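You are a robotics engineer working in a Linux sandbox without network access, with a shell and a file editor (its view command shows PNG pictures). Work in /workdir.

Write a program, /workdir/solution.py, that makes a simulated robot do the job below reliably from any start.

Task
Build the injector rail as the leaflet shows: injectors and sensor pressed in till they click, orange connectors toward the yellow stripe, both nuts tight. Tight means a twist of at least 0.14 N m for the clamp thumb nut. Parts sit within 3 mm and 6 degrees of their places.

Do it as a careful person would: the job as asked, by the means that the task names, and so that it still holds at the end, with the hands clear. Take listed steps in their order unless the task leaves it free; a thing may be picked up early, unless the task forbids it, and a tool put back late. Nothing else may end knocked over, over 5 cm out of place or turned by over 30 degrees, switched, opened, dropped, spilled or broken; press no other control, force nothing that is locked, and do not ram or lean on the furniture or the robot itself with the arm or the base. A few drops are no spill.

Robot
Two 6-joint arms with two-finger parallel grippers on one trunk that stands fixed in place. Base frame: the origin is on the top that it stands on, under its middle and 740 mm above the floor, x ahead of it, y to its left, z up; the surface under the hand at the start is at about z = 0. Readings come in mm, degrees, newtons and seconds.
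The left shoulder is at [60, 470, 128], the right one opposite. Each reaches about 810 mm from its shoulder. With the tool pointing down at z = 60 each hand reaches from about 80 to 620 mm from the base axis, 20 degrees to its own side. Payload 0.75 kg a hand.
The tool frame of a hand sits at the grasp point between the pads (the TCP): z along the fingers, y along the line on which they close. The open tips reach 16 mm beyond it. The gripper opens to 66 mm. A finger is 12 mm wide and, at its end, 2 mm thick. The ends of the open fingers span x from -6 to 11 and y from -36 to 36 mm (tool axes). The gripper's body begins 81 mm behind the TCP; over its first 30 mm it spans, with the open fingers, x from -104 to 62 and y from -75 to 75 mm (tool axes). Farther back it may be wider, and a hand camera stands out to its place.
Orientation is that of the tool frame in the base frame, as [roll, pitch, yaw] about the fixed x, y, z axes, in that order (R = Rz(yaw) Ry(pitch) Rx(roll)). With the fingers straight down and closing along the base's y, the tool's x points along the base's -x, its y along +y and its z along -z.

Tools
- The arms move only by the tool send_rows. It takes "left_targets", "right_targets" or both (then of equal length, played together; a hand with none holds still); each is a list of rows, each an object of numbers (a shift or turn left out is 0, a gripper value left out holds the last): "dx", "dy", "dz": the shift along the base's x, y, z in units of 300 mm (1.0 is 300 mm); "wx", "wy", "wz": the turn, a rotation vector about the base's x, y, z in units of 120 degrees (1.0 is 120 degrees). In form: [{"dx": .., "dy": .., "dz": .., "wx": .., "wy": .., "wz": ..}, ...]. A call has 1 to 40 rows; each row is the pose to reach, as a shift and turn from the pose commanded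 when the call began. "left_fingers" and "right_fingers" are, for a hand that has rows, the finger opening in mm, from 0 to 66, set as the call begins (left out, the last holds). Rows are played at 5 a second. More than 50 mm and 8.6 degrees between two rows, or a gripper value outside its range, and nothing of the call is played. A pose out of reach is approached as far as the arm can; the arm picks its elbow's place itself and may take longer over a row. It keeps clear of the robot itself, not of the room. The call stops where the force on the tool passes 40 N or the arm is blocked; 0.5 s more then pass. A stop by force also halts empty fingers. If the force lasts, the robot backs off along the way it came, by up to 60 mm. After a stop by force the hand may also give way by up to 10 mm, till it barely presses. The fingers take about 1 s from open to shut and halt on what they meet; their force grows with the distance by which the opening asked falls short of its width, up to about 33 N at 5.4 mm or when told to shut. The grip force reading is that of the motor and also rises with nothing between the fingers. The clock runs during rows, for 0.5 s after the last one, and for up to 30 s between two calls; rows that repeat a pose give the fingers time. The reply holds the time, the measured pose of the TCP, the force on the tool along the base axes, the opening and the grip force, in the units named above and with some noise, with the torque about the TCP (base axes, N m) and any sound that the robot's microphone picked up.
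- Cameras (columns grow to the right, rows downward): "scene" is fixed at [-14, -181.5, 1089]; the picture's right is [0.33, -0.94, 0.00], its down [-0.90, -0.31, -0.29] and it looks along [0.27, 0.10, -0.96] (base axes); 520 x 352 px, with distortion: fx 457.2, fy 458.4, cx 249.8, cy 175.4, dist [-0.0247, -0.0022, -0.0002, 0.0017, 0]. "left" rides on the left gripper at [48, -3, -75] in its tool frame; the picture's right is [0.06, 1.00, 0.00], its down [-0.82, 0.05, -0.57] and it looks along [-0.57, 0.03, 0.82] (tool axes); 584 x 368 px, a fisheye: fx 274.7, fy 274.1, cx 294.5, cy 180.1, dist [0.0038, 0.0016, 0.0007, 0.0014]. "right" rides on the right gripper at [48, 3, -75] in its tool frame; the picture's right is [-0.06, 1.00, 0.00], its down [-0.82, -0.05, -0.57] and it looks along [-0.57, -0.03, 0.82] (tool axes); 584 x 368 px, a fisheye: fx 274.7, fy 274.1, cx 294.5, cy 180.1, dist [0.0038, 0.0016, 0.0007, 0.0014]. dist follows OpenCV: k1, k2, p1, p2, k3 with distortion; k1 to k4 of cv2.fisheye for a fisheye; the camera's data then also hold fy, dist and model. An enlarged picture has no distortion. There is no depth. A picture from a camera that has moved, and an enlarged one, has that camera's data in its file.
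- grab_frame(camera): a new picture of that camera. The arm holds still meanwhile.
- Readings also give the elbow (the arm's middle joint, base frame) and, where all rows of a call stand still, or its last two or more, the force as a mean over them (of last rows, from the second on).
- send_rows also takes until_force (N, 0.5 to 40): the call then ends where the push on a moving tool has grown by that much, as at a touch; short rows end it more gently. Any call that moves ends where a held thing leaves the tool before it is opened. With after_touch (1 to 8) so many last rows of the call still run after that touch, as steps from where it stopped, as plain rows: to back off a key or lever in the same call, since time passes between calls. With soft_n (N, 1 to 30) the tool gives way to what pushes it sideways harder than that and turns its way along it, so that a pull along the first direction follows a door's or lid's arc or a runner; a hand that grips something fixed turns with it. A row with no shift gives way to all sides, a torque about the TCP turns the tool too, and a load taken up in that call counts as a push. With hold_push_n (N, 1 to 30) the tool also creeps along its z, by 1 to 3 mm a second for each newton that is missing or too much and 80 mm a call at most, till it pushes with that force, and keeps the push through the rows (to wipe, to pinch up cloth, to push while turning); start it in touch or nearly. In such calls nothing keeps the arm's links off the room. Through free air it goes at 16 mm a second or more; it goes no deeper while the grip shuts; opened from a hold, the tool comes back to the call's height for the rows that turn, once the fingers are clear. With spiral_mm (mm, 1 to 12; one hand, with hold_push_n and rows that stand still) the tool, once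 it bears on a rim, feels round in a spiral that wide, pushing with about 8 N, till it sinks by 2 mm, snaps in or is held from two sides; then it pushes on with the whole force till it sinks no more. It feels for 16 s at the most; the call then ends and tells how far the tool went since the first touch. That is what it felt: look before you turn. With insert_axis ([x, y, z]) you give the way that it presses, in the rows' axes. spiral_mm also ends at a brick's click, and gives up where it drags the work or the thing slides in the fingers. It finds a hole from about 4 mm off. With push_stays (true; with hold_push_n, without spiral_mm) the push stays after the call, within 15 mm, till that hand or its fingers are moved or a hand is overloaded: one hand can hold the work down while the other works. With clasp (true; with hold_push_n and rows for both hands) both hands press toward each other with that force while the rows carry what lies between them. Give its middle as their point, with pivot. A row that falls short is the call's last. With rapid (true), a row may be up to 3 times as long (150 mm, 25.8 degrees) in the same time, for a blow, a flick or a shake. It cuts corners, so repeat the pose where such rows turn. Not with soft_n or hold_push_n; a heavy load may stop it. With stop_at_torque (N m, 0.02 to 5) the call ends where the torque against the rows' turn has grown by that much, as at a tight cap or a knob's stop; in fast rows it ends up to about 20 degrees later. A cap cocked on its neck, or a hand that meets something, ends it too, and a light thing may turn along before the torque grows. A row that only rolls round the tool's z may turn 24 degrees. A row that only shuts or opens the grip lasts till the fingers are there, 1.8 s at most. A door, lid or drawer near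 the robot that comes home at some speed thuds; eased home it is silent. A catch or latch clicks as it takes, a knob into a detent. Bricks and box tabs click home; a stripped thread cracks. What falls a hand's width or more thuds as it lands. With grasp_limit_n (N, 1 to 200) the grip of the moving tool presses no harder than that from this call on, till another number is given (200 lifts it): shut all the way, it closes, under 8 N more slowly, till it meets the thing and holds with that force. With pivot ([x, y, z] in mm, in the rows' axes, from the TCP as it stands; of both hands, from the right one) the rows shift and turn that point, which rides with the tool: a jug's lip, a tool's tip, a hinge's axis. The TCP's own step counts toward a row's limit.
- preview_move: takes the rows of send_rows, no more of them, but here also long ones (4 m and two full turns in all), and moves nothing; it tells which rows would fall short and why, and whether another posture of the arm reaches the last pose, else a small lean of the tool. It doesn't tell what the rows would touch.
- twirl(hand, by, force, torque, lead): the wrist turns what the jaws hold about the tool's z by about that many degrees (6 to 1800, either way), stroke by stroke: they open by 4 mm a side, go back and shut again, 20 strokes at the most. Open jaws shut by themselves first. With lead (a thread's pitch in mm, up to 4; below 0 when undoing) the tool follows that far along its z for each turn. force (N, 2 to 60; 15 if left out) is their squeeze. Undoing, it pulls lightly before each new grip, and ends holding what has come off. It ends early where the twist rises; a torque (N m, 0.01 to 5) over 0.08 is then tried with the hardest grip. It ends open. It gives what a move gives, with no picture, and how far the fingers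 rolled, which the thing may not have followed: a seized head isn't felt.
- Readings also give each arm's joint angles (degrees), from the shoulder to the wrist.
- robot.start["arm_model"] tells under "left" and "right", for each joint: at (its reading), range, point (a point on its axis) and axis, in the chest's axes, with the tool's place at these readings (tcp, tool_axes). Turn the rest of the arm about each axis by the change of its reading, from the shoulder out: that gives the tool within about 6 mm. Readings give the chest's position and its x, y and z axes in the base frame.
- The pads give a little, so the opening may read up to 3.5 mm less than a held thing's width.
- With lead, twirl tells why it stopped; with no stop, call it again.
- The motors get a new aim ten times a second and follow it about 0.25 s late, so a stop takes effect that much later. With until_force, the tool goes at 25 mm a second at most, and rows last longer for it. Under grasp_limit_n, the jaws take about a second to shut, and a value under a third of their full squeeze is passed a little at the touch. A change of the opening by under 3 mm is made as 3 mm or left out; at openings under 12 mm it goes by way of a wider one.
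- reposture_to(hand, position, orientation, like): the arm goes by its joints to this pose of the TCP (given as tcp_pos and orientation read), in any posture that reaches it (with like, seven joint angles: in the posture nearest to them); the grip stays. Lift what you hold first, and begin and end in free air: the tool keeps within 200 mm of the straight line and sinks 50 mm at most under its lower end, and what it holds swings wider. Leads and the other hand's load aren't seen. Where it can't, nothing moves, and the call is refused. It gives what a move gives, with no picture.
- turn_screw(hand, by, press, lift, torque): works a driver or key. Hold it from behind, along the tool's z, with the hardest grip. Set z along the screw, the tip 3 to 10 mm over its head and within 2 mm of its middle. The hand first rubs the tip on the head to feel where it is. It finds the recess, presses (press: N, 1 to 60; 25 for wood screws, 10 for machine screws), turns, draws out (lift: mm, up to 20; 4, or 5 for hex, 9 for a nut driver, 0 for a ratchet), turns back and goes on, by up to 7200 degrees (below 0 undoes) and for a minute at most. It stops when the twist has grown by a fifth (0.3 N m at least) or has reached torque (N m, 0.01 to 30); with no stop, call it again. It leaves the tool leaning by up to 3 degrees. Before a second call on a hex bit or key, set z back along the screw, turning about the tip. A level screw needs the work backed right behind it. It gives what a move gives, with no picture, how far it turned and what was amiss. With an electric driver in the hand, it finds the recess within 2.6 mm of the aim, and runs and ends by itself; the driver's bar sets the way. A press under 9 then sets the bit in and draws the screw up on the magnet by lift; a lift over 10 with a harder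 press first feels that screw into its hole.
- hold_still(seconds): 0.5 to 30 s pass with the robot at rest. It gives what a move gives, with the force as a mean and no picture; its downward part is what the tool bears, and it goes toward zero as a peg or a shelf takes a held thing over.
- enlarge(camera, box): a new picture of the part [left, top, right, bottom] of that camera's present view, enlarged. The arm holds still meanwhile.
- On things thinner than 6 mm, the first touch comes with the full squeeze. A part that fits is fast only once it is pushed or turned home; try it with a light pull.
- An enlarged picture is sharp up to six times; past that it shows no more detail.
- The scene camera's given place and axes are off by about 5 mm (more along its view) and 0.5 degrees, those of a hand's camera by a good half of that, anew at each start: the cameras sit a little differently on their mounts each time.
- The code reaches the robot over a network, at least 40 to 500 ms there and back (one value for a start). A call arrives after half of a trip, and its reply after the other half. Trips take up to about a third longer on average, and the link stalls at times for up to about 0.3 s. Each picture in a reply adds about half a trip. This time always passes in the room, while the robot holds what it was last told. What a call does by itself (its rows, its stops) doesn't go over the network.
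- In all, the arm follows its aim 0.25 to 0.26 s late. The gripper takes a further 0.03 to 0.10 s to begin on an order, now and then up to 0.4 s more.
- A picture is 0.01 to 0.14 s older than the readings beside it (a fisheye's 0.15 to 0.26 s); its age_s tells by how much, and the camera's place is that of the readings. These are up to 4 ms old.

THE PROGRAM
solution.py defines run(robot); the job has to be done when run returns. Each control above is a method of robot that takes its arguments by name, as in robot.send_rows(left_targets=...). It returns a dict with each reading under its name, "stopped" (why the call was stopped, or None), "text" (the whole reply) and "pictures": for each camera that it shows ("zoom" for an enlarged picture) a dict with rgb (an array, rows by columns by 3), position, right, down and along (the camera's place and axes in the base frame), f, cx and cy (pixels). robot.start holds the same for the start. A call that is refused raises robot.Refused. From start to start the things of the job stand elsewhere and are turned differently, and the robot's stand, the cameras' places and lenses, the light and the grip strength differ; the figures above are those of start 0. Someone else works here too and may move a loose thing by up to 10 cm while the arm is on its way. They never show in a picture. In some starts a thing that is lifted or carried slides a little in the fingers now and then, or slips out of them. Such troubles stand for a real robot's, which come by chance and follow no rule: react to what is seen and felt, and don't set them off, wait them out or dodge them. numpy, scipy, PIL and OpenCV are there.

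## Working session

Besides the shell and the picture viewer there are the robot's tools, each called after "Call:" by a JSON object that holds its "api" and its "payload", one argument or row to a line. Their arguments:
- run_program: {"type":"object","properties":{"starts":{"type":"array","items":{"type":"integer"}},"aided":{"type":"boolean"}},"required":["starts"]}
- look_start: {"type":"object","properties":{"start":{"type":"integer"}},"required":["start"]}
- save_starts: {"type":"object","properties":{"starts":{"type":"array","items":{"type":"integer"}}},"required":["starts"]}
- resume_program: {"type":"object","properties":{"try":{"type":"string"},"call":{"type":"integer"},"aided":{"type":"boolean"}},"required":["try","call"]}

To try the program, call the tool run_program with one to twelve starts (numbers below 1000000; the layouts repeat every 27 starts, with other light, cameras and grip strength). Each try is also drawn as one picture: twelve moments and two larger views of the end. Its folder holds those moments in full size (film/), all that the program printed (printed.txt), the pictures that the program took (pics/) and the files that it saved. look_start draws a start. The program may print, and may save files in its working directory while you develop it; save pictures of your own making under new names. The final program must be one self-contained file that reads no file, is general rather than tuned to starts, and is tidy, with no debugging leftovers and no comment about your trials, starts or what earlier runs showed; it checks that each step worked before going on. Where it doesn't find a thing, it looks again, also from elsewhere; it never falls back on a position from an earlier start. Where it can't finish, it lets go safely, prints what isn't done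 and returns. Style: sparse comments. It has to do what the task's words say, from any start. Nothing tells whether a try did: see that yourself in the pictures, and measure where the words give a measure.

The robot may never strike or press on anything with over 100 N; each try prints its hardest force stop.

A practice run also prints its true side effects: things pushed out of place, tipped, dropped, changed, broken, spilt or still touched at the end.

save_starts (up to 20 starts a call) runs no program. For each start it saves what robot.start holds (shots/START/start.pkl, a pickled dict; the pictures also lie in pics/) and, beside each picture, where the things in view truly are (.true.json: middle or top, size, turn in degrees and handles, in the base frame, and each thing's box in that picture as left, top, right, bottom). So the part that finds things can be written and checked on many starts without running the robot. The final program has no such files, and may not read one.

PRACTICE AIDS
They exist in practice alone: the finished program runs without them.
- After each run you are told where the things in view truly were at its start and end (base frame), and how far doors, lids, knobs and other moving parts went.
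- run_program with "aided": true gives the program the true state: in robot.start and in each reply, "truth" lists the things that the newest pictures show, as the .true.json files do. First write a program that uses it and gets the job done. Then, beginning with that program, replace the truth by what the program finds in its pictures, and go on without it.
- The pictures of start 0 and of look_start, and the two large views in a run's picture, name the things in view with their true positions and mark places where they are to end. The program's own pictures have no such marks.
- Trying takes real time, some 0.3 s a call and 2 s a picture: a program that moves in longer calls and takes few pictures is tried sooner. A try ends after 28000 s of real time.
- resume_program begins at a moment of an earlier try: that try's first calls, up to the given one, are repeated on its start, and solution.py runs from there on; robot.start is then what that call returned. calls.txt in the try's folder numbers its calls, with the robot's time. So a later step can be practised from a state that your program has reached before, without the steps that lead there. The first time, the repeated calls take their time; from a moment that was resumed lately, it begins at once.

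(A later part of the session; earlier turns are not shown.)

Call:
{"api": "run_program", "payload": {
  "starts": [63,65,69,71,73,74,76,67,58,59,61,66],
  "aided": true
}}

```text
start 63: the program ran to its end; ended at 1784 s after 1000 calls; force stops 0; side effects: none; picture: runs/067_start63/film.png
truly, at the start (base frame, mm): injector rail body middle [273.0, -203.0, 45.0], turned -80.0 degrees; injector seal middle [403.0, -10.0, 6.0], turned 81.0 degrees; injector seal middle [162.0, -63.0, 6.0], turned 155.0 degrees; injector seal middle [173.0, 55.0, 6.0], turned 70.0 degrees; injector seal middle [155.0, -141.0, 6.0], turned 162.0 degrees; clamp bar middle [290.0, -547.0, 4.0], turned 1.0 degrees; gas injector middle [197.0, 231.0, 10.0], turned -161.0 degrees; gas injector middle [421.0, -77.0, 10.0], turned -175.0 degrees; gas injector middle [462.0, 170.0, 10.0], turned -142.0 degrees; gas injector middle [203.0, 317.0, 10.0], turned 94.0 degrees; clamp thumb nut middle [389.0, -168.0, 8.0], turned -31.0 degrees; clamp thumb nut middle [383.0, -319.0, 8.0], turned 133.0 degrees; pressure sensor middle [490.0, -382.0, 11.0], turned -102.0 degrees; injector block middle [315.0, 150.0, 16.0], turned -90.0 degrees; leaflet middle [584.0, -124.0, 133.0], turned -94.0 degrees; sensor block middle [360.0, -460.0, 10.0], turned -90.0 degrees
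truly, at the end (base frame, mm): injector rail body middle [264.0, -207.0, 45.0], turned -80.0 degrees; injector seal middle [272.0, -254.0, 35.0], turned -12.0 degrees; injector seal middle [265.0, -215.0, 35.0], turned 61.0 degrees; clamp bar middle [261.0, -196.0, 78.0], turned -80.0 degrees; gas injector middle [265.0, -255.0, 53.0], turned -80.0 degrees; gas injector middle [244.0, -137.0, 53.0], turned -80.0 degrees; gas injector middle [258.0, -216.0, 53.0], turned -80.0 degrees; gas injector middle [251.0, -177.0, 53.0], turned -80.0 degrees; clamp thumb nut middle [278.0, -288.0, 90.0], turned 171.0 degrees; clamp thumb nut middle [245.0, -103.0, 90.0], turned -173.0 degrees; pressure sensor middle [284.0, -321.0, 43.0], turned -101.0 degrees; sensor block middle [360.0, -460.0, 10.0], turned -90.0 degrees; injector block middle [315.0, 150.0, 16.0], turned -90.0 degrees

start 65: the program ran to its end; ended at 1542 s after 903 calls; force stops 0; side effects: none; picture: runs/067_start65/film.png
truly, at the start (base frame, mm): injector rail body middle [198.0, -71.0, 45.0], turned -58.0 degrees; injector seal middle [263.0, 107.0, 6.0], turned 86.0 degrees; injector seal middle [345.0, 64.0, 6.0], turned -165.0 degrees; injector seal middle [137.0, 348.0, 6.0], turned -85.0 degrees; injector seal middle [339.0, -132.0, 6.0], turned -128.0 degrees; clamp bar middle [396.0, -442.0, 4.0], turned -11.0 degrees; gas injector middle [144.0, 216.0, 10.0], turned -142.0 degrees; gas injector middle [304.0, 384.0, 10.0], turned 111.0 degrees; gas injector middle [192.0, 313.0, 10.0], turned 165.0 degrees; gas injector middle [415.0, 90.0, 10.0], turned -166.0 degrees; clamp thumb nut middle [235.0, -273.0, 8.0], turned 120.0 degrees; clamp thumb nut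 middle [307.0, -284.0, 8.0], turned 77.0 degrees; pressure sensor middle [453.0, -289.0, 11.0], turned 118.0 degrees; injector block middle [294.0, 254.0, 16.0], turned -95.0 degrees; leaflet middle [591.0, -19.0, 133.0], turned -99.0 degrees; sensor block middle [360.0, -360.0, 10.0], turned -90.0 degrees
truly, at the end (base frame, mm): injector rail body middle [193.0, -76.0, 45.0], turned -57.0 degrees; injector seal middle [197.0, -82.0, 35.0], turned 38.0 degrees; injector seal middle [219.0, -116.0, 35.0], turned 12.0 degrees; clamp bar middle [186.0, -67.0, 78.0], turned -57.0 degrees; gas injector middle [191.0, -86.0, 53.0], turned -57.0 degrees; gas injector middle [148.0, -19.0, 53.0], turned -57.0 degrees; gas injector middle [213.0, -120.0, 53.0], turned -57.0 degrees; gas injector middle [170.0, -53.0, 53.0], turned -57.0 degrees; clamp thumb nut middle [135.0, 14.0, 90.0], turned -48.0 degrees; clamp thumb nut middle [237.0, -145.0, 90.0], turned -167.0 degrees; pressure sensor middle [255.0, -173.0, 43.0], turned -82.0 degrees; sensor block middle [360.0, -360.0, 10.0], turned -90.0 degrees; injector block middle [294.0, 254.0, 16.0], turned -95.0 degrees

start 69: the program ran to its end; ended at 1960 s after 1021 calls; force stops 0; side effects: none; picture: runs/067_start69/film.png
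truly, at the start (base frame, mm): injector rail body middle [280.0, -42.0, 45.0], turned -90.0 degrees; injector seal middle [89.0, 207.0, 6.0], turned 158.0 degrees; injector seal middle [400.0, 319.0, 6.0], turned 29.0 degrees; injector seal middle [194.0, 39.0, 6.0], turned 57.0 degrees; injector seal middle [379.0, 84.0, 6.0], turned -118.0 degrees; clamp bar middle [236.0, -240.0, 4.0], turned -5.0 degrees; gas injector middle [221.0, 241.0, 10.0], turned 170.0 degrees; gas injector middle [375.0, -25.0, 10.0], turned -164.0 degrees; gas injector middle [476.0, 249.0, 10.0], turned -163.0 degrees; gas injector middle [177.0, -76.0, 10.0], turned -24.0 degrees; clamp thumb nut middle [466.0, -371.0, 8.0], turned 101.0 degrees; clamp thumb nut middle [174.0, -148.0, 8.0], turned -41.0 degrees; pressure sensor middle [87.0, -228.0, 11.0], turned 112.0 degrees; leaflet middle [529.0, -125.0, 133.0], turned -88.0 degrees; injector block middle [315.0, 250.0, 16.0], turned -90.0 degrees; sensor block middle [360.0, -360.0, 10.0], turned -90.0 degrees
truly, at the end (base frame, mm): injector rail body middle [277.0, -42.0, 45.0], turned -90.0 degrees; injector seal middle [277.0, -90.0, 35.0], turned -158.0 degrees; clamp bar middle [276.0, -31.0, 78.0], turned -90.0 degrees; gas injector middle [270.0, -10.0, 53.0], turned -90.0 degrees; gas injector middle [270.0, -90.0, 53.0], turned -89.0 degrees; gas injector middle [269.0, 30.0, 53.0], turned -89.0 degrees; gas injector middle [270.0, -50.0, 53.0], turned -90.0 degrees; clamp thumb nut middle [276.0, 64.0, 90.0], turned -77.0 degrees; clamp thumb nut middle [278.0, -124.0, 90.0], turned -43.0 degrees; pressure sensor middle [278.0, -158.0, 43.0], turned -93.0 degrees; sensor block middle [360.0, -360.0, 10.0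], turned -90.0 degrees; injector block middle [315.0, 250.0, 16.0], turned -90.0 degrees

start 71: the program ran to its end; ended at 2106 s after 1063 calls; force stops 0; side effects: none; picture: runs/067_start71/film.png
truly, at the start (base frame, mm): injector rail body middle [323.0, -135.0, 45.0], turned 95.0 degrees; injector seal middle [232.0, -60.0, 6.0], turned 13.0 degrees; injector seal middle [461.0, 108.0, 6.0], turned -84.0 degrees; injector seal middle [183.0, -162.0, 6.0], turned 154.0 degrees; injector seal middle [123.0, 89.0, 6.0], turned -176.0 degrees; clamp bar middle [245.0, -456.0, 4.0], turned -79.0 degrees; gas injector middle [107.0, -32.0, 10.0], turned 174.0 degrees; gas injector middle [484.0, 210.0, 10.0], turned -106.0 degrees; gas injector middle [180.0, 185.0, 10.0], turned -173.0 degrees; gas injector middle [190.0, 306.0, 10.0], turned 43.0 degrees; clamp thumb nut middle [312.0, -557.0, 8.0], turned -133.0 degrees; clamp thumb nut middle [102.0, -200.0, 8.0], turned -176.0 degrees; pressure sensor middle [360.0, -364.0, 11.0], turned 146.0 degrees; injector block middle [315.0, 150.0, 16.0], turned -90.0 degrees; sensor block middle [360.0, -460.0, 10.0], turned -90.0 degrees; leaflet middle [550.0, -181.0, 133.0], turned -106.0 degrees
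truly, at the end (base frame, mm): injector rail body middle [316.0, -137.0, 45.0], turned 94.0 degrees; injector seal middle [318.0, -169.0, 35.0], turned -82.0 degrees; injector seal middle [313.0, -89.0, 35.0], turned 161.0 degrees; injector seal middle [321.0, -209.0, 35.0], turned 85.0 degrees; injector seal middle [315.0, -129.0, 35.0], turned -7.0 degrees; clamp bar middle [316.0, -149.0, 78.0], turned 94.0 degrees; gas injector middle [325.0, -169.0, 53.0], turned 94.0 degrees; gas injector middle [328.0, -209.0, 53.0], turned 94.0 degrees; gas injector middle [322.0, -129.0, 53.0], turned 94.0 degrees; gas injector middle [320.0, -89.0, 53.0], turned 94.0 degrees; clamp thumb nut middle [310.0, -55.0, 90.0], turned -164.0 degrees; clamp thumb nut middle [324.0, -243.0, 90.0], turned -97.0 degrees; pressure sensor middle [308.0, -22.0, 43.0], turned 170.0 degrees; sensor block middle [360.0, -460.0, 10.0], turned -90.0 degrees; injector block middle [315.0, 150.0, 16.0], turned -90.0 degrees; leaflet middle [550.0, -181.0, 133.0], turned -106.0 degrees

start 73: the program ran to its end; ended at 2032 s after 908 calls; force stops 0; side effects: none; picture: runs/067_start73/film.png
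truly, at the start (base frame, mm): injector rail body middle [280.0, -92.0, 45.0], turned -90.0 degrees; injector seal middle [272.0, 352.0, 6.0], turned -174.0 degrees; injector seal middle [158.0, 81.0, 6.0], turned 87.0 degrees; injector seal middle [180.0, -78.0, 6.0], turned 25.0 degrees; injector seal middle [55.0, 69.0, 6.0], turned -89.0 degrees; clamp bar middle [405.0, -150.0, 4.0], turned -109.0 degrees; gas injector middle [400.0, 25.0, 10.0], turned -50.0 degrees; gas injector middle [479.0, 166.0, 10.0], turned 116.0 degrees; gas injector middle [43.0, 183.0, 10.0], turned 127.0 degrees; gas injector middle [132.0, -106.0, 10.0], turned -6.0 degrees; clamp thumb nut middle [236.0, -299.0, 8.0], turned -74.0 degrees; clamp thumb nut middle [284.0, -301.0, 8.0], turned 169.0 degrees; pressure sensor middle [462.0, -459.0, 11.0], turned 33.0 degrees; sensor block middle [360.0, -410.0, 10.0], turned -90.0 degrees; injector block middle [315.0, 200.0, 16.0], turned -90.0 degrees; leaflet middle [579.0, -121.0, 133.0], turned -91.0 degrees
truly, at the end (base frame, mm): injector rail body middle [275.0, -93.0, 45.0], turned -90.0 degrees; injector seal middle [274.0, -140.0, 35.0], turned -131.0 degrees; clamp bar middle [274.0, -82.0, 78.0], turned -90.0 degrees; gas injector middle [268.0, -100.0, 53.0], turned -90.0 degrees; gas injector middle [268.0, -60.0, 53.0], turned -90.0 degrees; gas injector middle [268.0, -20.0, 53.0], turned -90.0 degrees; gas injector middle [268.0, -141.0, 53.0], turned -90.0 degrees; clamp thumb nut middle [274.0, 13.0, 90.0], turned 164.0 degrees; clamp thumb nut middle [275.0, -175.0, 90.0], turned -55.0 degrees; pressure sensor middle [275.0, -209.0, 43.0], turned -85.0 degrees; sensor block middle [360.0, -410.0, 10.0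], turned -90.0 degrees; injector block middle [315.0, 200.0, 16.0], turned -90.0 degrees

start 74: the program ran to its end; ended at 2253 s after 1163 calls; force stops 0; side effects: none; picture: runs/067_start74/film.png
truly, at the start (base frame, mm): injector rail body middle [270.0, -56.0, 45.0], turned -90.0 degrees; injector seal middle [23.0, 102.0, 6.0], turned 67.0 degrees; injector seal middle [158.0, 109.0, 6.0], turned 124.0 degrees; injector seal middle [373.0, 114.0, 6.0], turned 154.0 degrees; injector seal middle [382.0, -8.0, 6.0], turned -37.0 degrees; clamp bar middle [262.0, -334.0, 4.0], turned -103.0 degrees; gas injector middle [434.0, 241.0, 10.0], turned 58.0 degrees; gas injector middle [169.0, 280.0, 10.0], turned 153.0 degrees; gas injector middle [418.0, -123.0, 10.0], turned 11.0 degrees; gas injector middle [357.0, -127.0, 10.0], turned -66.0 degrees; clamp thumb nut middle [162.0, -95.0, 8.0], turned -133.0 degrees; clamp thumb nut middle [76.0, -234.0, 8.0], turned -168.0 degrees; pressure sensor middle [231.0, -459.0, 11.0], turned -173.0 degrees; injector block middle [315.0, 250.0, 16.0], turned -90.0 degrees; leaflet middle [574.0, -101.0, 133.0], turned -94.0 degrees; sensor block middle [360.0, -360.0, 10.0], turned -90.0 degrees
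truly, at the end (base frame, mm): injector rail body middle [257.0, -57.0, 45.0], turned -90.0 degrees; injector seal middle [256.0, -104.0, 35.0], turned -65.0 degrees; clamp bar middle [257.0, -45.0, 78.0], turned -90.0 degrees; gas injector middle [250.0, -24.0, 53.0], turned -90.0 degrees; gas injector middle [250.0, -104.0, 53.0], turned -90.0 degrees; gas injector middle [250.0, 16.0, 53.0], turned -90.0 degrees; gas injector middle [250.0, -64.0, 53.0], turned -90.0 degrees; clamp thumb nut middle [257.0, 50.0, 90.0], turned 17.0 degrees; clamp thumb nut middle [256.0, -138.0, 90.0], turned 59.0 degrees; pressure sensor middle [256.0, -172.0, 43.0], turned -169.0 degrees; sensor block middle [360.0, -360.0, 10.0], turned -90.0 degrees; injector block middle [315.0, 250.0, 16.0], turned -90.0 degrees

start 76: the program ran to its end; ended at 2083 s after 1140 calls; force stops 0; side effects: none; picture: runs/067_start76/film.png
truly, at the start (base frame, mm): injector rail body middle [293.0, -193.0, 45.0], turned -99.0 degrees; injector seal middle [428.0, -26.0, 6.0], turned -56.0 degrees; injector seal middle [411.0, -75.0, 6.0], turned 72.0 degrees; injector seal middle [162.0, -65.0, 6.0], turned -74.0 degrees; injector seal middle [159.0, 306.0, 6.0], turned -165.0 degrees; clamp bar middle [396.0, -259.0, 4.0], turned -84.0 degrees; gas injector middle [133.0, 37.0, 10.0], turned -73.0 degrees; gas injector middle [397.0, 104.0, 10.0], turned 177.0 degrees; gas injector middle [194.0, 209.0, 10.0], turned 139.0 degrees; gas injector middle [95.0, -177.0, 10.0], turned 101.0 degrees; clamp thumb nut middle [150.0, -289.0, 8.0], turned 0.0 degrees; clamp thumb nut middle [307.0, -549.0, 8.0], turned 48.0 degrees; pressure sensor middle [472.0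, -355.0, 11.0], turned -125.0 degrees; sensor block middle [360.0, -460.0, 10.0], turned -90.0 degrees; hose clip middle [660.0, 370.0, 6.0], turned -90.0 degrees; leaflet middle [569.0, -84.0, 133.0], turned -94.0 degrees
truly, at the end (base frame, mm): injector rail body middle [289.0, -194.0, 45.0], turned -98.0 degrees; injector seal middle [288.0, -202.0, 35.0], turned 127.0 degrees; clamp bar middle [292.0, -181.0, 78.0], turned 82.0 degrees; gas injector middle [275.0, -240.0, 53.0], turned -98.0 degrees; gas injector middle [287.0, -161.0, 53.0], turned -99.0 degrees; gas injector middle [281.0, -201.0, 53.0], turned -98.0 degrees; gas injector middle [293.0, -121.0, 53.0], turned -99.0 degrees; clamp thumb nut middle [304.0, -89.0, 90.0], turned 108.0 degrees; clamp thumb nut middle [277.0, -275.0, 90.0], turned -34.0 degrees; pressure sensor middle [273.0, -309.0, 43.0], turned -86.0 degrees; sensor block middle [360.0, -460.0, 10.0], turned -90.0 degrees; injector block middle [315.0, 150.0, 16.0], turned -90.0 degrees

start 67: the program ran to its end; ended at 2732 s after 1390 calls; force stops 1, the hardest at 40 N; side effects: none; picture: runs/067_start67/film.png
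truly, at the start (base frame, mm): injector rail body middle [245.0, -86.0, 45.0], turned 179.0 degrees; injector seal middle [161.0, 269.0, 6.0], turned -63.0 degrees; injector seal middle [244.0, 312.0, 6.0], turned 157.0 degrees; injector seal middle [73.0, 37.0, 6.0], turned 2.0 degrees; injector seal middle [377.0, 11.0, 6.0], turned 147.0 degrees; clamp bar middle [229.0, -446.0, 4.0], turned 128.0 degrees; gas injector middle [255.0, 141.0, 10.0], turned -127.0 degrees; gas injector middle [42.0, 141.0, 10.0], turned 0.0 degrees; gas injector middle [184.0, 33.0, 10.0], turned -32.0 degrees; gas injector middle [274.0, 450.0, 10.0], turned -100.0 degrees; clamp thumb nut middle [142.0, -211.0, 8.0], turned -89.0 degrees; clamp thumb nut middle [179.0, -284.0, 8.0], turned 6.0 degrees; pressure sensor middle [320.0, -210.0, 11.0], turned -11.0 degrees; injector block middle [315.0, 250.0, 16.0], turned -90.0 degrees; leaflet middle [550.0, 9.0, 133.0], turned -93.0 degrees; sensor block middle [360.0, -360.0, 10.0], turned -90.0 degrees
truly, at the end (base frame, mm): injector rail body middle [246.0, -89.0, 45.0], turned 178.0 degrees; injector seal middle [238.0, -88.0, 35.0], turned 109.0 degrees; injector seal middle [198.0, -87.0, 35.0], turned -115.0 degrees; injector seal middle [318.0, -92.0, 35.0], turned 161.0 degrees; injector seal middle [278.0, -90.0, 35.0], turned 85.0 degrees; clamp bar middle [257.0, -89.0, 78.0], turned -2.0 degrees; gas injector middle [278.0, -83.0, 53.0], turned 178.0 degrees; gas injector middle [238.0, -82.0, 53.0], turned 177.0 degrees; gas injector middle [318.0, -85.0, 53.0], turned 178.0 degrees; gas injector middle [198.0, -80.0, 53.0], turned 178.0 degrees; clamp thumb nut middle [164.0, -86.0, 90.0], turned -164.0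 degrees; clamp thumb nut middle [352.0, -93.0, 90.0], turned -1.0 degrees; pressure sensor middle [130.0, -85.0, 43.0], turned -169.0 degrees; sensor block middle [360.0, -360.0, 10.0], turned -90.0 degrees; injector block middle [315.0, 250.0, 16.0], turned -90.0 degrees

start 58: the program ran to its end; ended at 1746 s after 901 calls; force stops 0; side effects: none; picture: runs/067_start58/film.png
truly, at the start (base frame, mm): injector rail body middle [260.0, 49.0, 45.0], turned 18.0 degrees; injector seal middle [396.0, 424.0, 6.0], turned -167.0 degrees; injector seal middle [349.0, 169.0, 6.0], turned 44.0 degrees; injector seal middle [238.0, 261.0, 6.0], turned -125.0 degrees; injector seal middle [267.0, 205.0, 6.0], turned -165.0 degrees; clamp bar middle [147.0, -258.0, 4.0], turned -125.0 degrees; gas injector middle [262.0, 493.0, 10.0], turned 62.0 degrees; gas injector middle [400.0, 327.0, 10.0], turned 176.0 degrees; gas injector middle [185.0, 397.0, 10.0], turned 103.0 degrees; gas injector middle [380.0, 503.0, 10.0], turned -113.0 degrees; clamp thumb nut middle [286.0, -129.0, 8.0], turned -21.0 degrees; clamp thumb nut middle [361.0, -347.0, 8.0], turned 131.0 degrees; pressure sensor middle [248.0, -75.0, 11.0], turned 16.0 degrees; sensor block middle [360.0, -260.0, 10.0], turned -90.0 degrees; injector block middle [315.0, 350.0, 16.0], turned -90.0 degrees; leaflet middle [583.0, 133.0, 133.0], turned -96.0 degrees
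truly, at the end (base frame, mm): injector rail body middle [260.0, 46.0, 45.0], turned 20.0 degrees; injector seal middle [304.0, 62.0, 35.0], turned -4.0 degrees; injector seal middle [192.0, 21.0, 35.0], turned -141.0 degrees; injector seal middle [229.0, 35.0, 35.0], turned -16.0 degrees; injector seal middle [267.0, 48.0, 35.0], turned 10.0 degrees; clamp bar middle [248.0, 41.0, 78.0], turned 21.0 degrees; gas injector middle [307.0, 56.0, 53.0], turned 20.0 degrees; gas injector middle [194.0, 14.0, 53.0], turned 20.0 degrees; gas injector middle [232.0, 28.0, 53.0], turned 20.0 degrees; gas injector middle [269.0, 42.0, 53.0], turned 20.0 degrees; clamp thumb nut middle [160.0, 9.0, 90.0], turned -165.0 degrees; clamp thumb nut middle [336.0, 74.0, 90.0], turned -52.0 degrees; pressure sensor middle [368.0, 86.0, 43.0], turned -63.0 degrees; injector block middle [315.0, 350.0, 16.0], turned -90.0 degrees; sensor block middle [360.0, -260.0, 10.0], turned -90.0 degrees

start 59: the program ran to its end; ended at 1845 s after 1030 calls; force stops 0; side effects: none; picture: runs/067_start59/film.png
truly, at the start (base frame, mm): injector rail body middle [224.0, -74.0, 45.0], turned -164.0 degrees; injector seal middle [271.0, 68.0, 6.0], turned 87.0 degrees; injector seal middle [39.0, 253.0, 6.0], turned 64.0 degrees; injector seal middle [218.0, 175.0, 6.0], turned -25.0 degrees; injector seal middle [259.0, 168.0, 6.0], turned 79.0 degrees; clamp bar middle [172.0, -287.0, 4.0], turned -134.0 degrees; gas injector middle [218.0, 272.0, 10.0], turned -17.0 degrees; gas injector middle [122.0, 302.0, 10.0], turned -24.0 degrees; gas injector middle [326.0, 83.0, 10.0], turned 172.0 degrees; gas injector middle [87.0, 187.0, 10.0], turned 122.0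 degrees; clamp thumb nut middle [501.0, -265.0, 8.0], turned -139.0 degrees; clamp thumb nut middle [399.0, -221.0, 8.0], turned -12.0 degrees; pressure sensor middle [430.0, -13.0, 11.0], turned -9.0 degrees; injector block middle [315.0, 300.0, 16.0], turned -90.0 degrees; leaflet middle [596.0, 18.0, 133.0], turned -84.0 degrees; sensor block middle [360.0, -310.0, 10.0], turned -90.0 degrees
truly, at the end (base frame, mm): injector rail body middle [226.0, -82.0, 45.0], turned -164.0 degrees; injector seal middle [295.0, -61.0, 35.0], turned -134.0 degrees; injector seal middle [219.0, -84.0, 35.0], turned -52.0 degrees; injector seal middle [181.0, -95.0, 35.0], turned 39.0 degrees; injector seal middle [257.0, -73.0, 35.0], turned -97.0 degrees; clamp bar middle [237.0, -78.0, 78.0], turned 17.0 degrees; gas injector middle [178.0, -89.0, 53.0], turned -164.0 degrees; gas injector middle [217.0, -77.0, 53.0], turned -163.0 degrees; gas injector middle [293.0, -55.0, 53.0], turned -163.0 degrees; gas injector middle [255.0, -66.0, 53.0], turned -163.0 degrees; clamp thumb nut middle [148.0, -105.0, 90.0], turned -151.0 degrees; clamp thumb nut middle [328.0, -52.0, 90.0], turned 118.0 degrees; pressure sensor middle [115.0, -115.0, 43.0], turned -179.0 degrees; injector block middle [315.0, 300.0, 16.0], turned -90.0 degrees; sensor block middle [360.0, -310.0, 10.0], turned -90.0 degrees

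start 61: the program ran to its end; ended at 1610 s after 905 calls; force stops 0; side effects: none; picture: runs/067_start61/film.png
truly, at the start (base frame, mm): injector rail body middle [259.0, 45.0, 45.0], turned -96.0 degrees; injector seal middle [399.0, 256.0, 6.0], turned 163.0 degrees; injector seal middle [464.0, 356.0, 6.0], turned 22.0 degrees; injector seal middle [463.0, 291.0, 6.0], turned -32.0 degrees; injector seal middle [193.0, 384.0, 6.0], turned -112.0 degrees; clamp bar middle [134.0, -289.0, 4.0], turned 130.0 degrees; gas injector middle [208.0, 479.0, 10.0], turned 69.0 degrees; gas injector middle [58.0, 328.0, 10.0], turned 52.0 degrees; gas injector middle [84.0, 208.0, 10.0], turned -162.0 degrees; gas injector middle [386.0, 49.0, 10.0], turned -53.0 degrees; clamp thumb nut middle [132.0, -40.0, 8.0], turned -109.0 degrees; clamp thumb nut middle [388.0, -173.0, 8.0], turned 28.0 degrees; pressure sensor middle [308.0, -163.0, 11.0], turned -81.0 degrees; injector block middle [315.0, 350.0, 16.0], turned -90.0 degrees; sensor block middle [360.0, -260.0, 10.0], turned -90.0 degrees; leaflet middle [583.0, 23.0, 133.0], turned -78.0 degrees
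truly, at the end (base frame, mm): injector rail body middle [254.0, 37.0, 45.0], turned -97.0 degrees; injector seal middle [248.0, -10.0, 35.0], turned -25.0 degrees; clamp bar middle [255.0, 48.0, 78.0], turned -97.0 degrees; gas injector middle [246.0, 30.0, 53.0], turned -98.0 degrees; gas injector middle [251.0, 70.0, 53.0], turned -97.0 degrees; gas injector middle [241.0, -9.0, 53.0], turned -97.0 degrees; gas injector middle [256.0, 110.0, 53.0], turned -98.0 degrees; clamp thumb nut middle [267.0, 143.0, 90.0], turned 178.0 degrees; clamp thumb nut middle [244.0, -44.0, 90.0], turned 178.0 degrees; pressure sensor middle [239.0, -78.0, 43.0], turned -151.0 degrees; injector block middle [315.0, 350.0, 16.0], turned -90.0 degrees; sensor block middle [360.0, -260.0, 10.0], turned -90.0 degrees

start 66: the program ran to its end; ended at 1690 s after 945 calls; force stops 0; side effects: none; picture: runs/067_start66/film.png
truly, at the start (base frame, mm): injector rail body middle [148.0, -110.0, 45.0], turned -91.0 degrees; injector seal middle [266.0, 7.0, 6.0], turned -166.0 degrees; injector seal middle [374.0, -41.0, 6.0], turned -61.0 degrees; injector seal middle [274.0, -62.0, 6.0], turned -105.0 degrees; injector seal middle [494.0, 100.0, 6.0], turned 131.0 degrees; clamp bar middle [231.0, -596.0, 4.0], turned -96.0 degrees; gas injector middle [160.0, 128.0, 10.0], turned -87.0 degrees; gas injector middle [369.0, 96.0, 10.0], turned 180.0 degrees; gas injector middle [493.0, 238.0, 10.0], turned 65.0 degrees; gas injector middle [275.0, 305.0, 10.0], turned -105.0 degrees; clamp thumb nut middle [292.0, -439.0, 8.0], turned 43.0 degrees; clamp thumb nut middle [259.0, -254.0, 8.0], turned 146.0 degrees; pressure sensor middle [326.0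, -142.0, 11.0], turned -94.0 degrees; injector block middle [315.0, 150.0, 16.0], turned -90.0 degrees; leaflet middle [526.0, -198.0, 133.0], turned -93.0 degrees; sensor block middle [360.0, -460.0, 10.0], turned -90.0 degrees
truly, at the end (base frame, mm): injector rail body middle [149.0, -113.0, 45.0], turned -92.0 degrees; injector seal middle [149.0, -120.0, 35.0], turned -40.0 degrees; injector seal middle [150.0, -80.0, 35.0], turned 162.0 degrees; injector seal middle [152.0, -40.0, 35.0], turned 123.0 degrees; injector seal middle [147.0, -160.0, 35.0], turned 65.0 degrees; clamp bar middle [150.0, -101.0, 78.0], turned -92.0 degrees; gas injector middle [144.0, -40.0, 53.0], turned -92.0 degrees; gas injector middle [142.0, -120.0, 53.0], turned -93.0 degrees; gas injector middle [140.0, -160.0, 53.0], turned -92.0 degrees; gas injector middle [143.0, -80.0, 53.0], turned -92.0 degrees; clamp thumb nut middle [146.0, -194.0, 90.0], turned 35.0 degrees; clamp thumb nut middle [153.0, -6.0, 90.0], turned 31.0 degrees; pressure sensor middle [145.0, -228.0, 43.0], turned -48.0 degrees; sensor block middle [360.0, -460.0, 10.0], turned -90.0 degrees; injector block middle [315.0, 150.0, 16.0], turned -90.0 degrees; leaflet middle [526.0, -198.0, 133.0], turned -93.0 degrees
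```

```bash
cd /workdir; for d in runs/067_*; do echo "== $d $(tail -1 $d/out.txt)"; grep "TROUBLE\|ADOPTED\|patted\|^NUT\|IN DOUBT\|RAIL MOVED\|RESYNC\|SHORT\|  STOP" $d/out.txt | grep -v "stop_at\|torque" | cut -c1-190; done
```

```text
== runs/067_start58 DONE
  SEAL IN DOUBT
NUT 5.542381428992328 [np.float64(0.31500000000000006)] ([160.0, 9.0, 90.0], -165.0, 0) ([260.0, 45.0, 45.0], 20.0, 0)
NUT 5.512289538200957 [np.float64(0.26)] ([336.0, 74.0, 90.0], -52.0, 0) ([260.0, 46.0, 45.0], 20.0, 0)
== runs/067_start59 DONE
  t304 patted [ 1.73  0.16  1.71 -0.17 -0.58  0.02] F [0.4 1.  3. ] open 12.9 0.0 
TROUBLE Trouble('the seal does not sit in its port')
NUT 5.564962841643371 [np.float64(0.275)] ([329.0, -51.0, 90.0], 116.0, 0) ([226.0, -78.0, 45.0], -165.0, 0)
NUT 5.6393612329079135 [np.float64(0.31000000000000005)] ([148.0, -105.0, 90.0], -151.0, 0) ([226.0, -82.0, 45.0], -164.0, 0)
== runs/067_start61 DONE
NUT 5.564500522101539 [np.float64(0.28)] ([269.0, 152.0, 90.0], 179.0, 0) ([258.0, 46.0, 45.0], -96.0, 0)
NUT 5.6569843074345725 [np.float64(0.30000000000000004)] ([244.0, -44.0, 90.0], 178.0, 0) ([254.0, 37.0, 45.0], -97.0, 0)
== runs/067_start63 DONE
NUT 5.521931101631361 [np.float64(0.30500000000000005)] ([245.0, -101.0, 90.0], -171.0, 0) ([268.0, -205.0, 45.0], -78.0, 0)
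NUT 5.636555894428649 [np.float64(0.32999999999999996)] ([278.0, -288.0, 90.0], 171.0, 0) ([264.0, -207.0, 45.0], -80.0, 0)
== runs/067_start65 DONE
NUT 5.563105499078405 [np.float64(0.29000000000000004)] ([136.0, 14.0, 90.0], -47.0, 0) ([194.0, -75.0, 45.0], -57.0, 0)
NUT 5.500699643273187 [np.float64(0.265)] ([237.0, -145.0, 90.0], -167.0, 0) ([193.0, -76.0, 45.0], -57.0, 0)
== runs/067_start66 DONE
  RAIL MOVED
  RAIL MOVED
NUT 5.715834711340861 [np.float64(0.27)] ([151.0, -5.0, 90.0], 32.0, 0) ([149.0, -112.0, 45.0], -91.0, 0)
NUT 5.482000239656481 [np.float64(0.305)] ([146.0, -194.0, 90.0], 35.0, 0) ([149.0, -113.0, 45.0], -92.0, 0)
== runs/067_start67   RESYNC [-0.22 -1.8   2.26  0.65 -1.25 -0.41]
  STOP stopped in row 6 (left hand): the held thing left the tool; the commanded pose is now the measured one [ 0.9 -2.9  1.4] [0.17, 0.1, 0.08]
TROUBLE Stopped('the left arm was stopped: stopped in row 6 (left hand): the held thing left the tool; the commanded pose is now the measured one')
  STOP stopped in row 6 (left hand): the held thing left the tool; the commanded pose is now the measured one [-0.3  1.4 -0.7] [-0.03, -0.05, 0.02]
TROUBLE Stopped('the left arm was stopped: stopped in row 6 (left hand): the held thing left the tool; the commanded pose is now the measured one')
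TROUBLE Trouble('the sensor does not enter its port')
  STOP stopped in row 9 (right hand): the force on the tool passed its limit at 40 N (the readings are from after the stop); the commanded pose is now the measured one [ 1.5  1.1 -0.3] [0.05
TROUBLE Stopped('the right arm was stopped: stopped in row 9 (right hand): the force on the tool passed its limit at 40 N (the readings are from after the stop); the commanded pose is now th
  STOP stopped in row 6 (right hand): the held thing left the tool; the commanded pose is now the measured one [4.  5.3 2.8] [-0.26, 0.15, -0.04]
ADOPTED nut -94
NUT 6.108974511072533 [np.float64(0.26)] ([352.0, -93.0, 90.0], -2.0, 0) ([246.0, -88.0, 45.0], 177.0, 0)
NUT 5.497633823733805 [np.float64(0.27999999999999997)] ([164.0, -86.0, 90.0], -164.0, 0) ([246.0, -89.0, 45.0], 178.0, 0)
  RESYNC [-0.22 -1.8   2.26  0.65 -1.25 -0.41]
== runs/067_start69 DONE
  t421 patted [ 1.   -0.7   1.05 -0.25 -0.23 -0.04] F [-1.7 -5.7  0.8] open 13.3 0.1 
NUT 5.549518565904707 [np.float64(0.295)] ([276.0, 65.0, 90.0], -77.0, 0) ([278.0, -41.0, 45.0], -89.0, 0)
NUT 5.498052683972482 [np.float64(0.28)] ([278.0, -124.0, 90.0], -43.0, 0) ([277.0, -42.0, 45.0], -90.0, 0)
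== runs/067_start71 DONE
  SEAL IN DOUBT
TROUBLE Trouble('the seal does not sit in its port')
  t652 patted [ 0.45  0.75  1.71  1.08 -0.18  0.03] F [-1.4 -1.4  1. ] open 12.8 0.2 
  SEAL IN DOUBT
NUT 5.498722304549671 [np.float64(0.32)] ([324.0, -243.0, 90.0], -98.0, 0) ([318.0, -137.0, 45.0], 93.0, 0)
NUT 5.465430688353037 [np.float64(0.255)] ([310.0, -55.0, 90.0], -164.0, 0) ([316.0, -137.0, 45.0], 94.0, 0)
== runs/067_start73 DONE
  t558 patted [ 0.97  1.12  0.95 -0.32 -0.56 -0.09] F [0.2 0.7 1.4] open 13.2 0.1 
NUT 5.490654995724535 [np.float64(0.29000000000000004)] ([275.0, 14.0, 90.0], 165.0, 0) ([277.0, -92.0, 45.0], -89.0, 0)
NUT 5.5075256982038185 [np.float64(0.31)] ([275.0, -175.0, 90.0], -55.0, 0) ([275.0, -93.0, 45.0], -90.0, 0)
== runs/067_start74 DONE
  STOP stopped in row 3 (left hand): the held thing left the tool; the commanded pose is now the measured one [ 0.9  1.4 -0.7] [-0.1, 0.0, -0.04]
TROUBLE Stopped('the left arm was stopped: stopped in row 3 (left hand): the held thing left the tool; the commanded pose is now the measured one')
  SEAL IN DOUBT
  STOP stopped in row 5 (right hand): the held thing left the tool; the commanded pose is now the measured one [-0.8  0.3 -0.9] [0.12, -0.27, 0.0]
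TROUBLE Stopped('the right arm was stopped: stopped in row 5 (right hand): the held thing left the tool; the commanded pose is now the measured one')
NUT 5.607663666494232 [np.float64(0.255)] ([260.0, 53.0, 90.0], 19.0, 0) ([264.0, -54.0, 45.0], -88.0, 0)
NUT 5.588276514794375 [np.float64(0.265)] ([256.0, -138.0, 90.0], 59.0, 0) ([257.0, -57.0, 45.0], -90.0, 0)
== runs/067_start76 DONE
  STOP stopped in row 2 (right hand): the held thing left the tool; the commanded pose is now the measured one [-4.1 -3.4 -0.8] [0.15, -0.07, -0.04]
TROUBLE Stopped('the right arm was stopped: stopped in row 2 (right hand): the held thing left the tool; the commanded pose is now the measured one')
  RESYNC [-0.53 -0.24  1.78  0.15 -0.11 -0.54]
  SEAL IN DOUBT
TROUBLE Missing('the seal is not where it was put')
NUT 5.5758744032628345 [np.float64(0.295)] ([305.0, -88.0, 90.0], 108.0, 0) ([290.0, -194.0, 45.0], -98.0, 0)
NUT 5.556977088489957 [np.float64(0.29000000000000004)] ([277.0, -275.0, 90.0], -34.0, 0) ([289.0, -194.0, 45.0], -98.0, 0)
```

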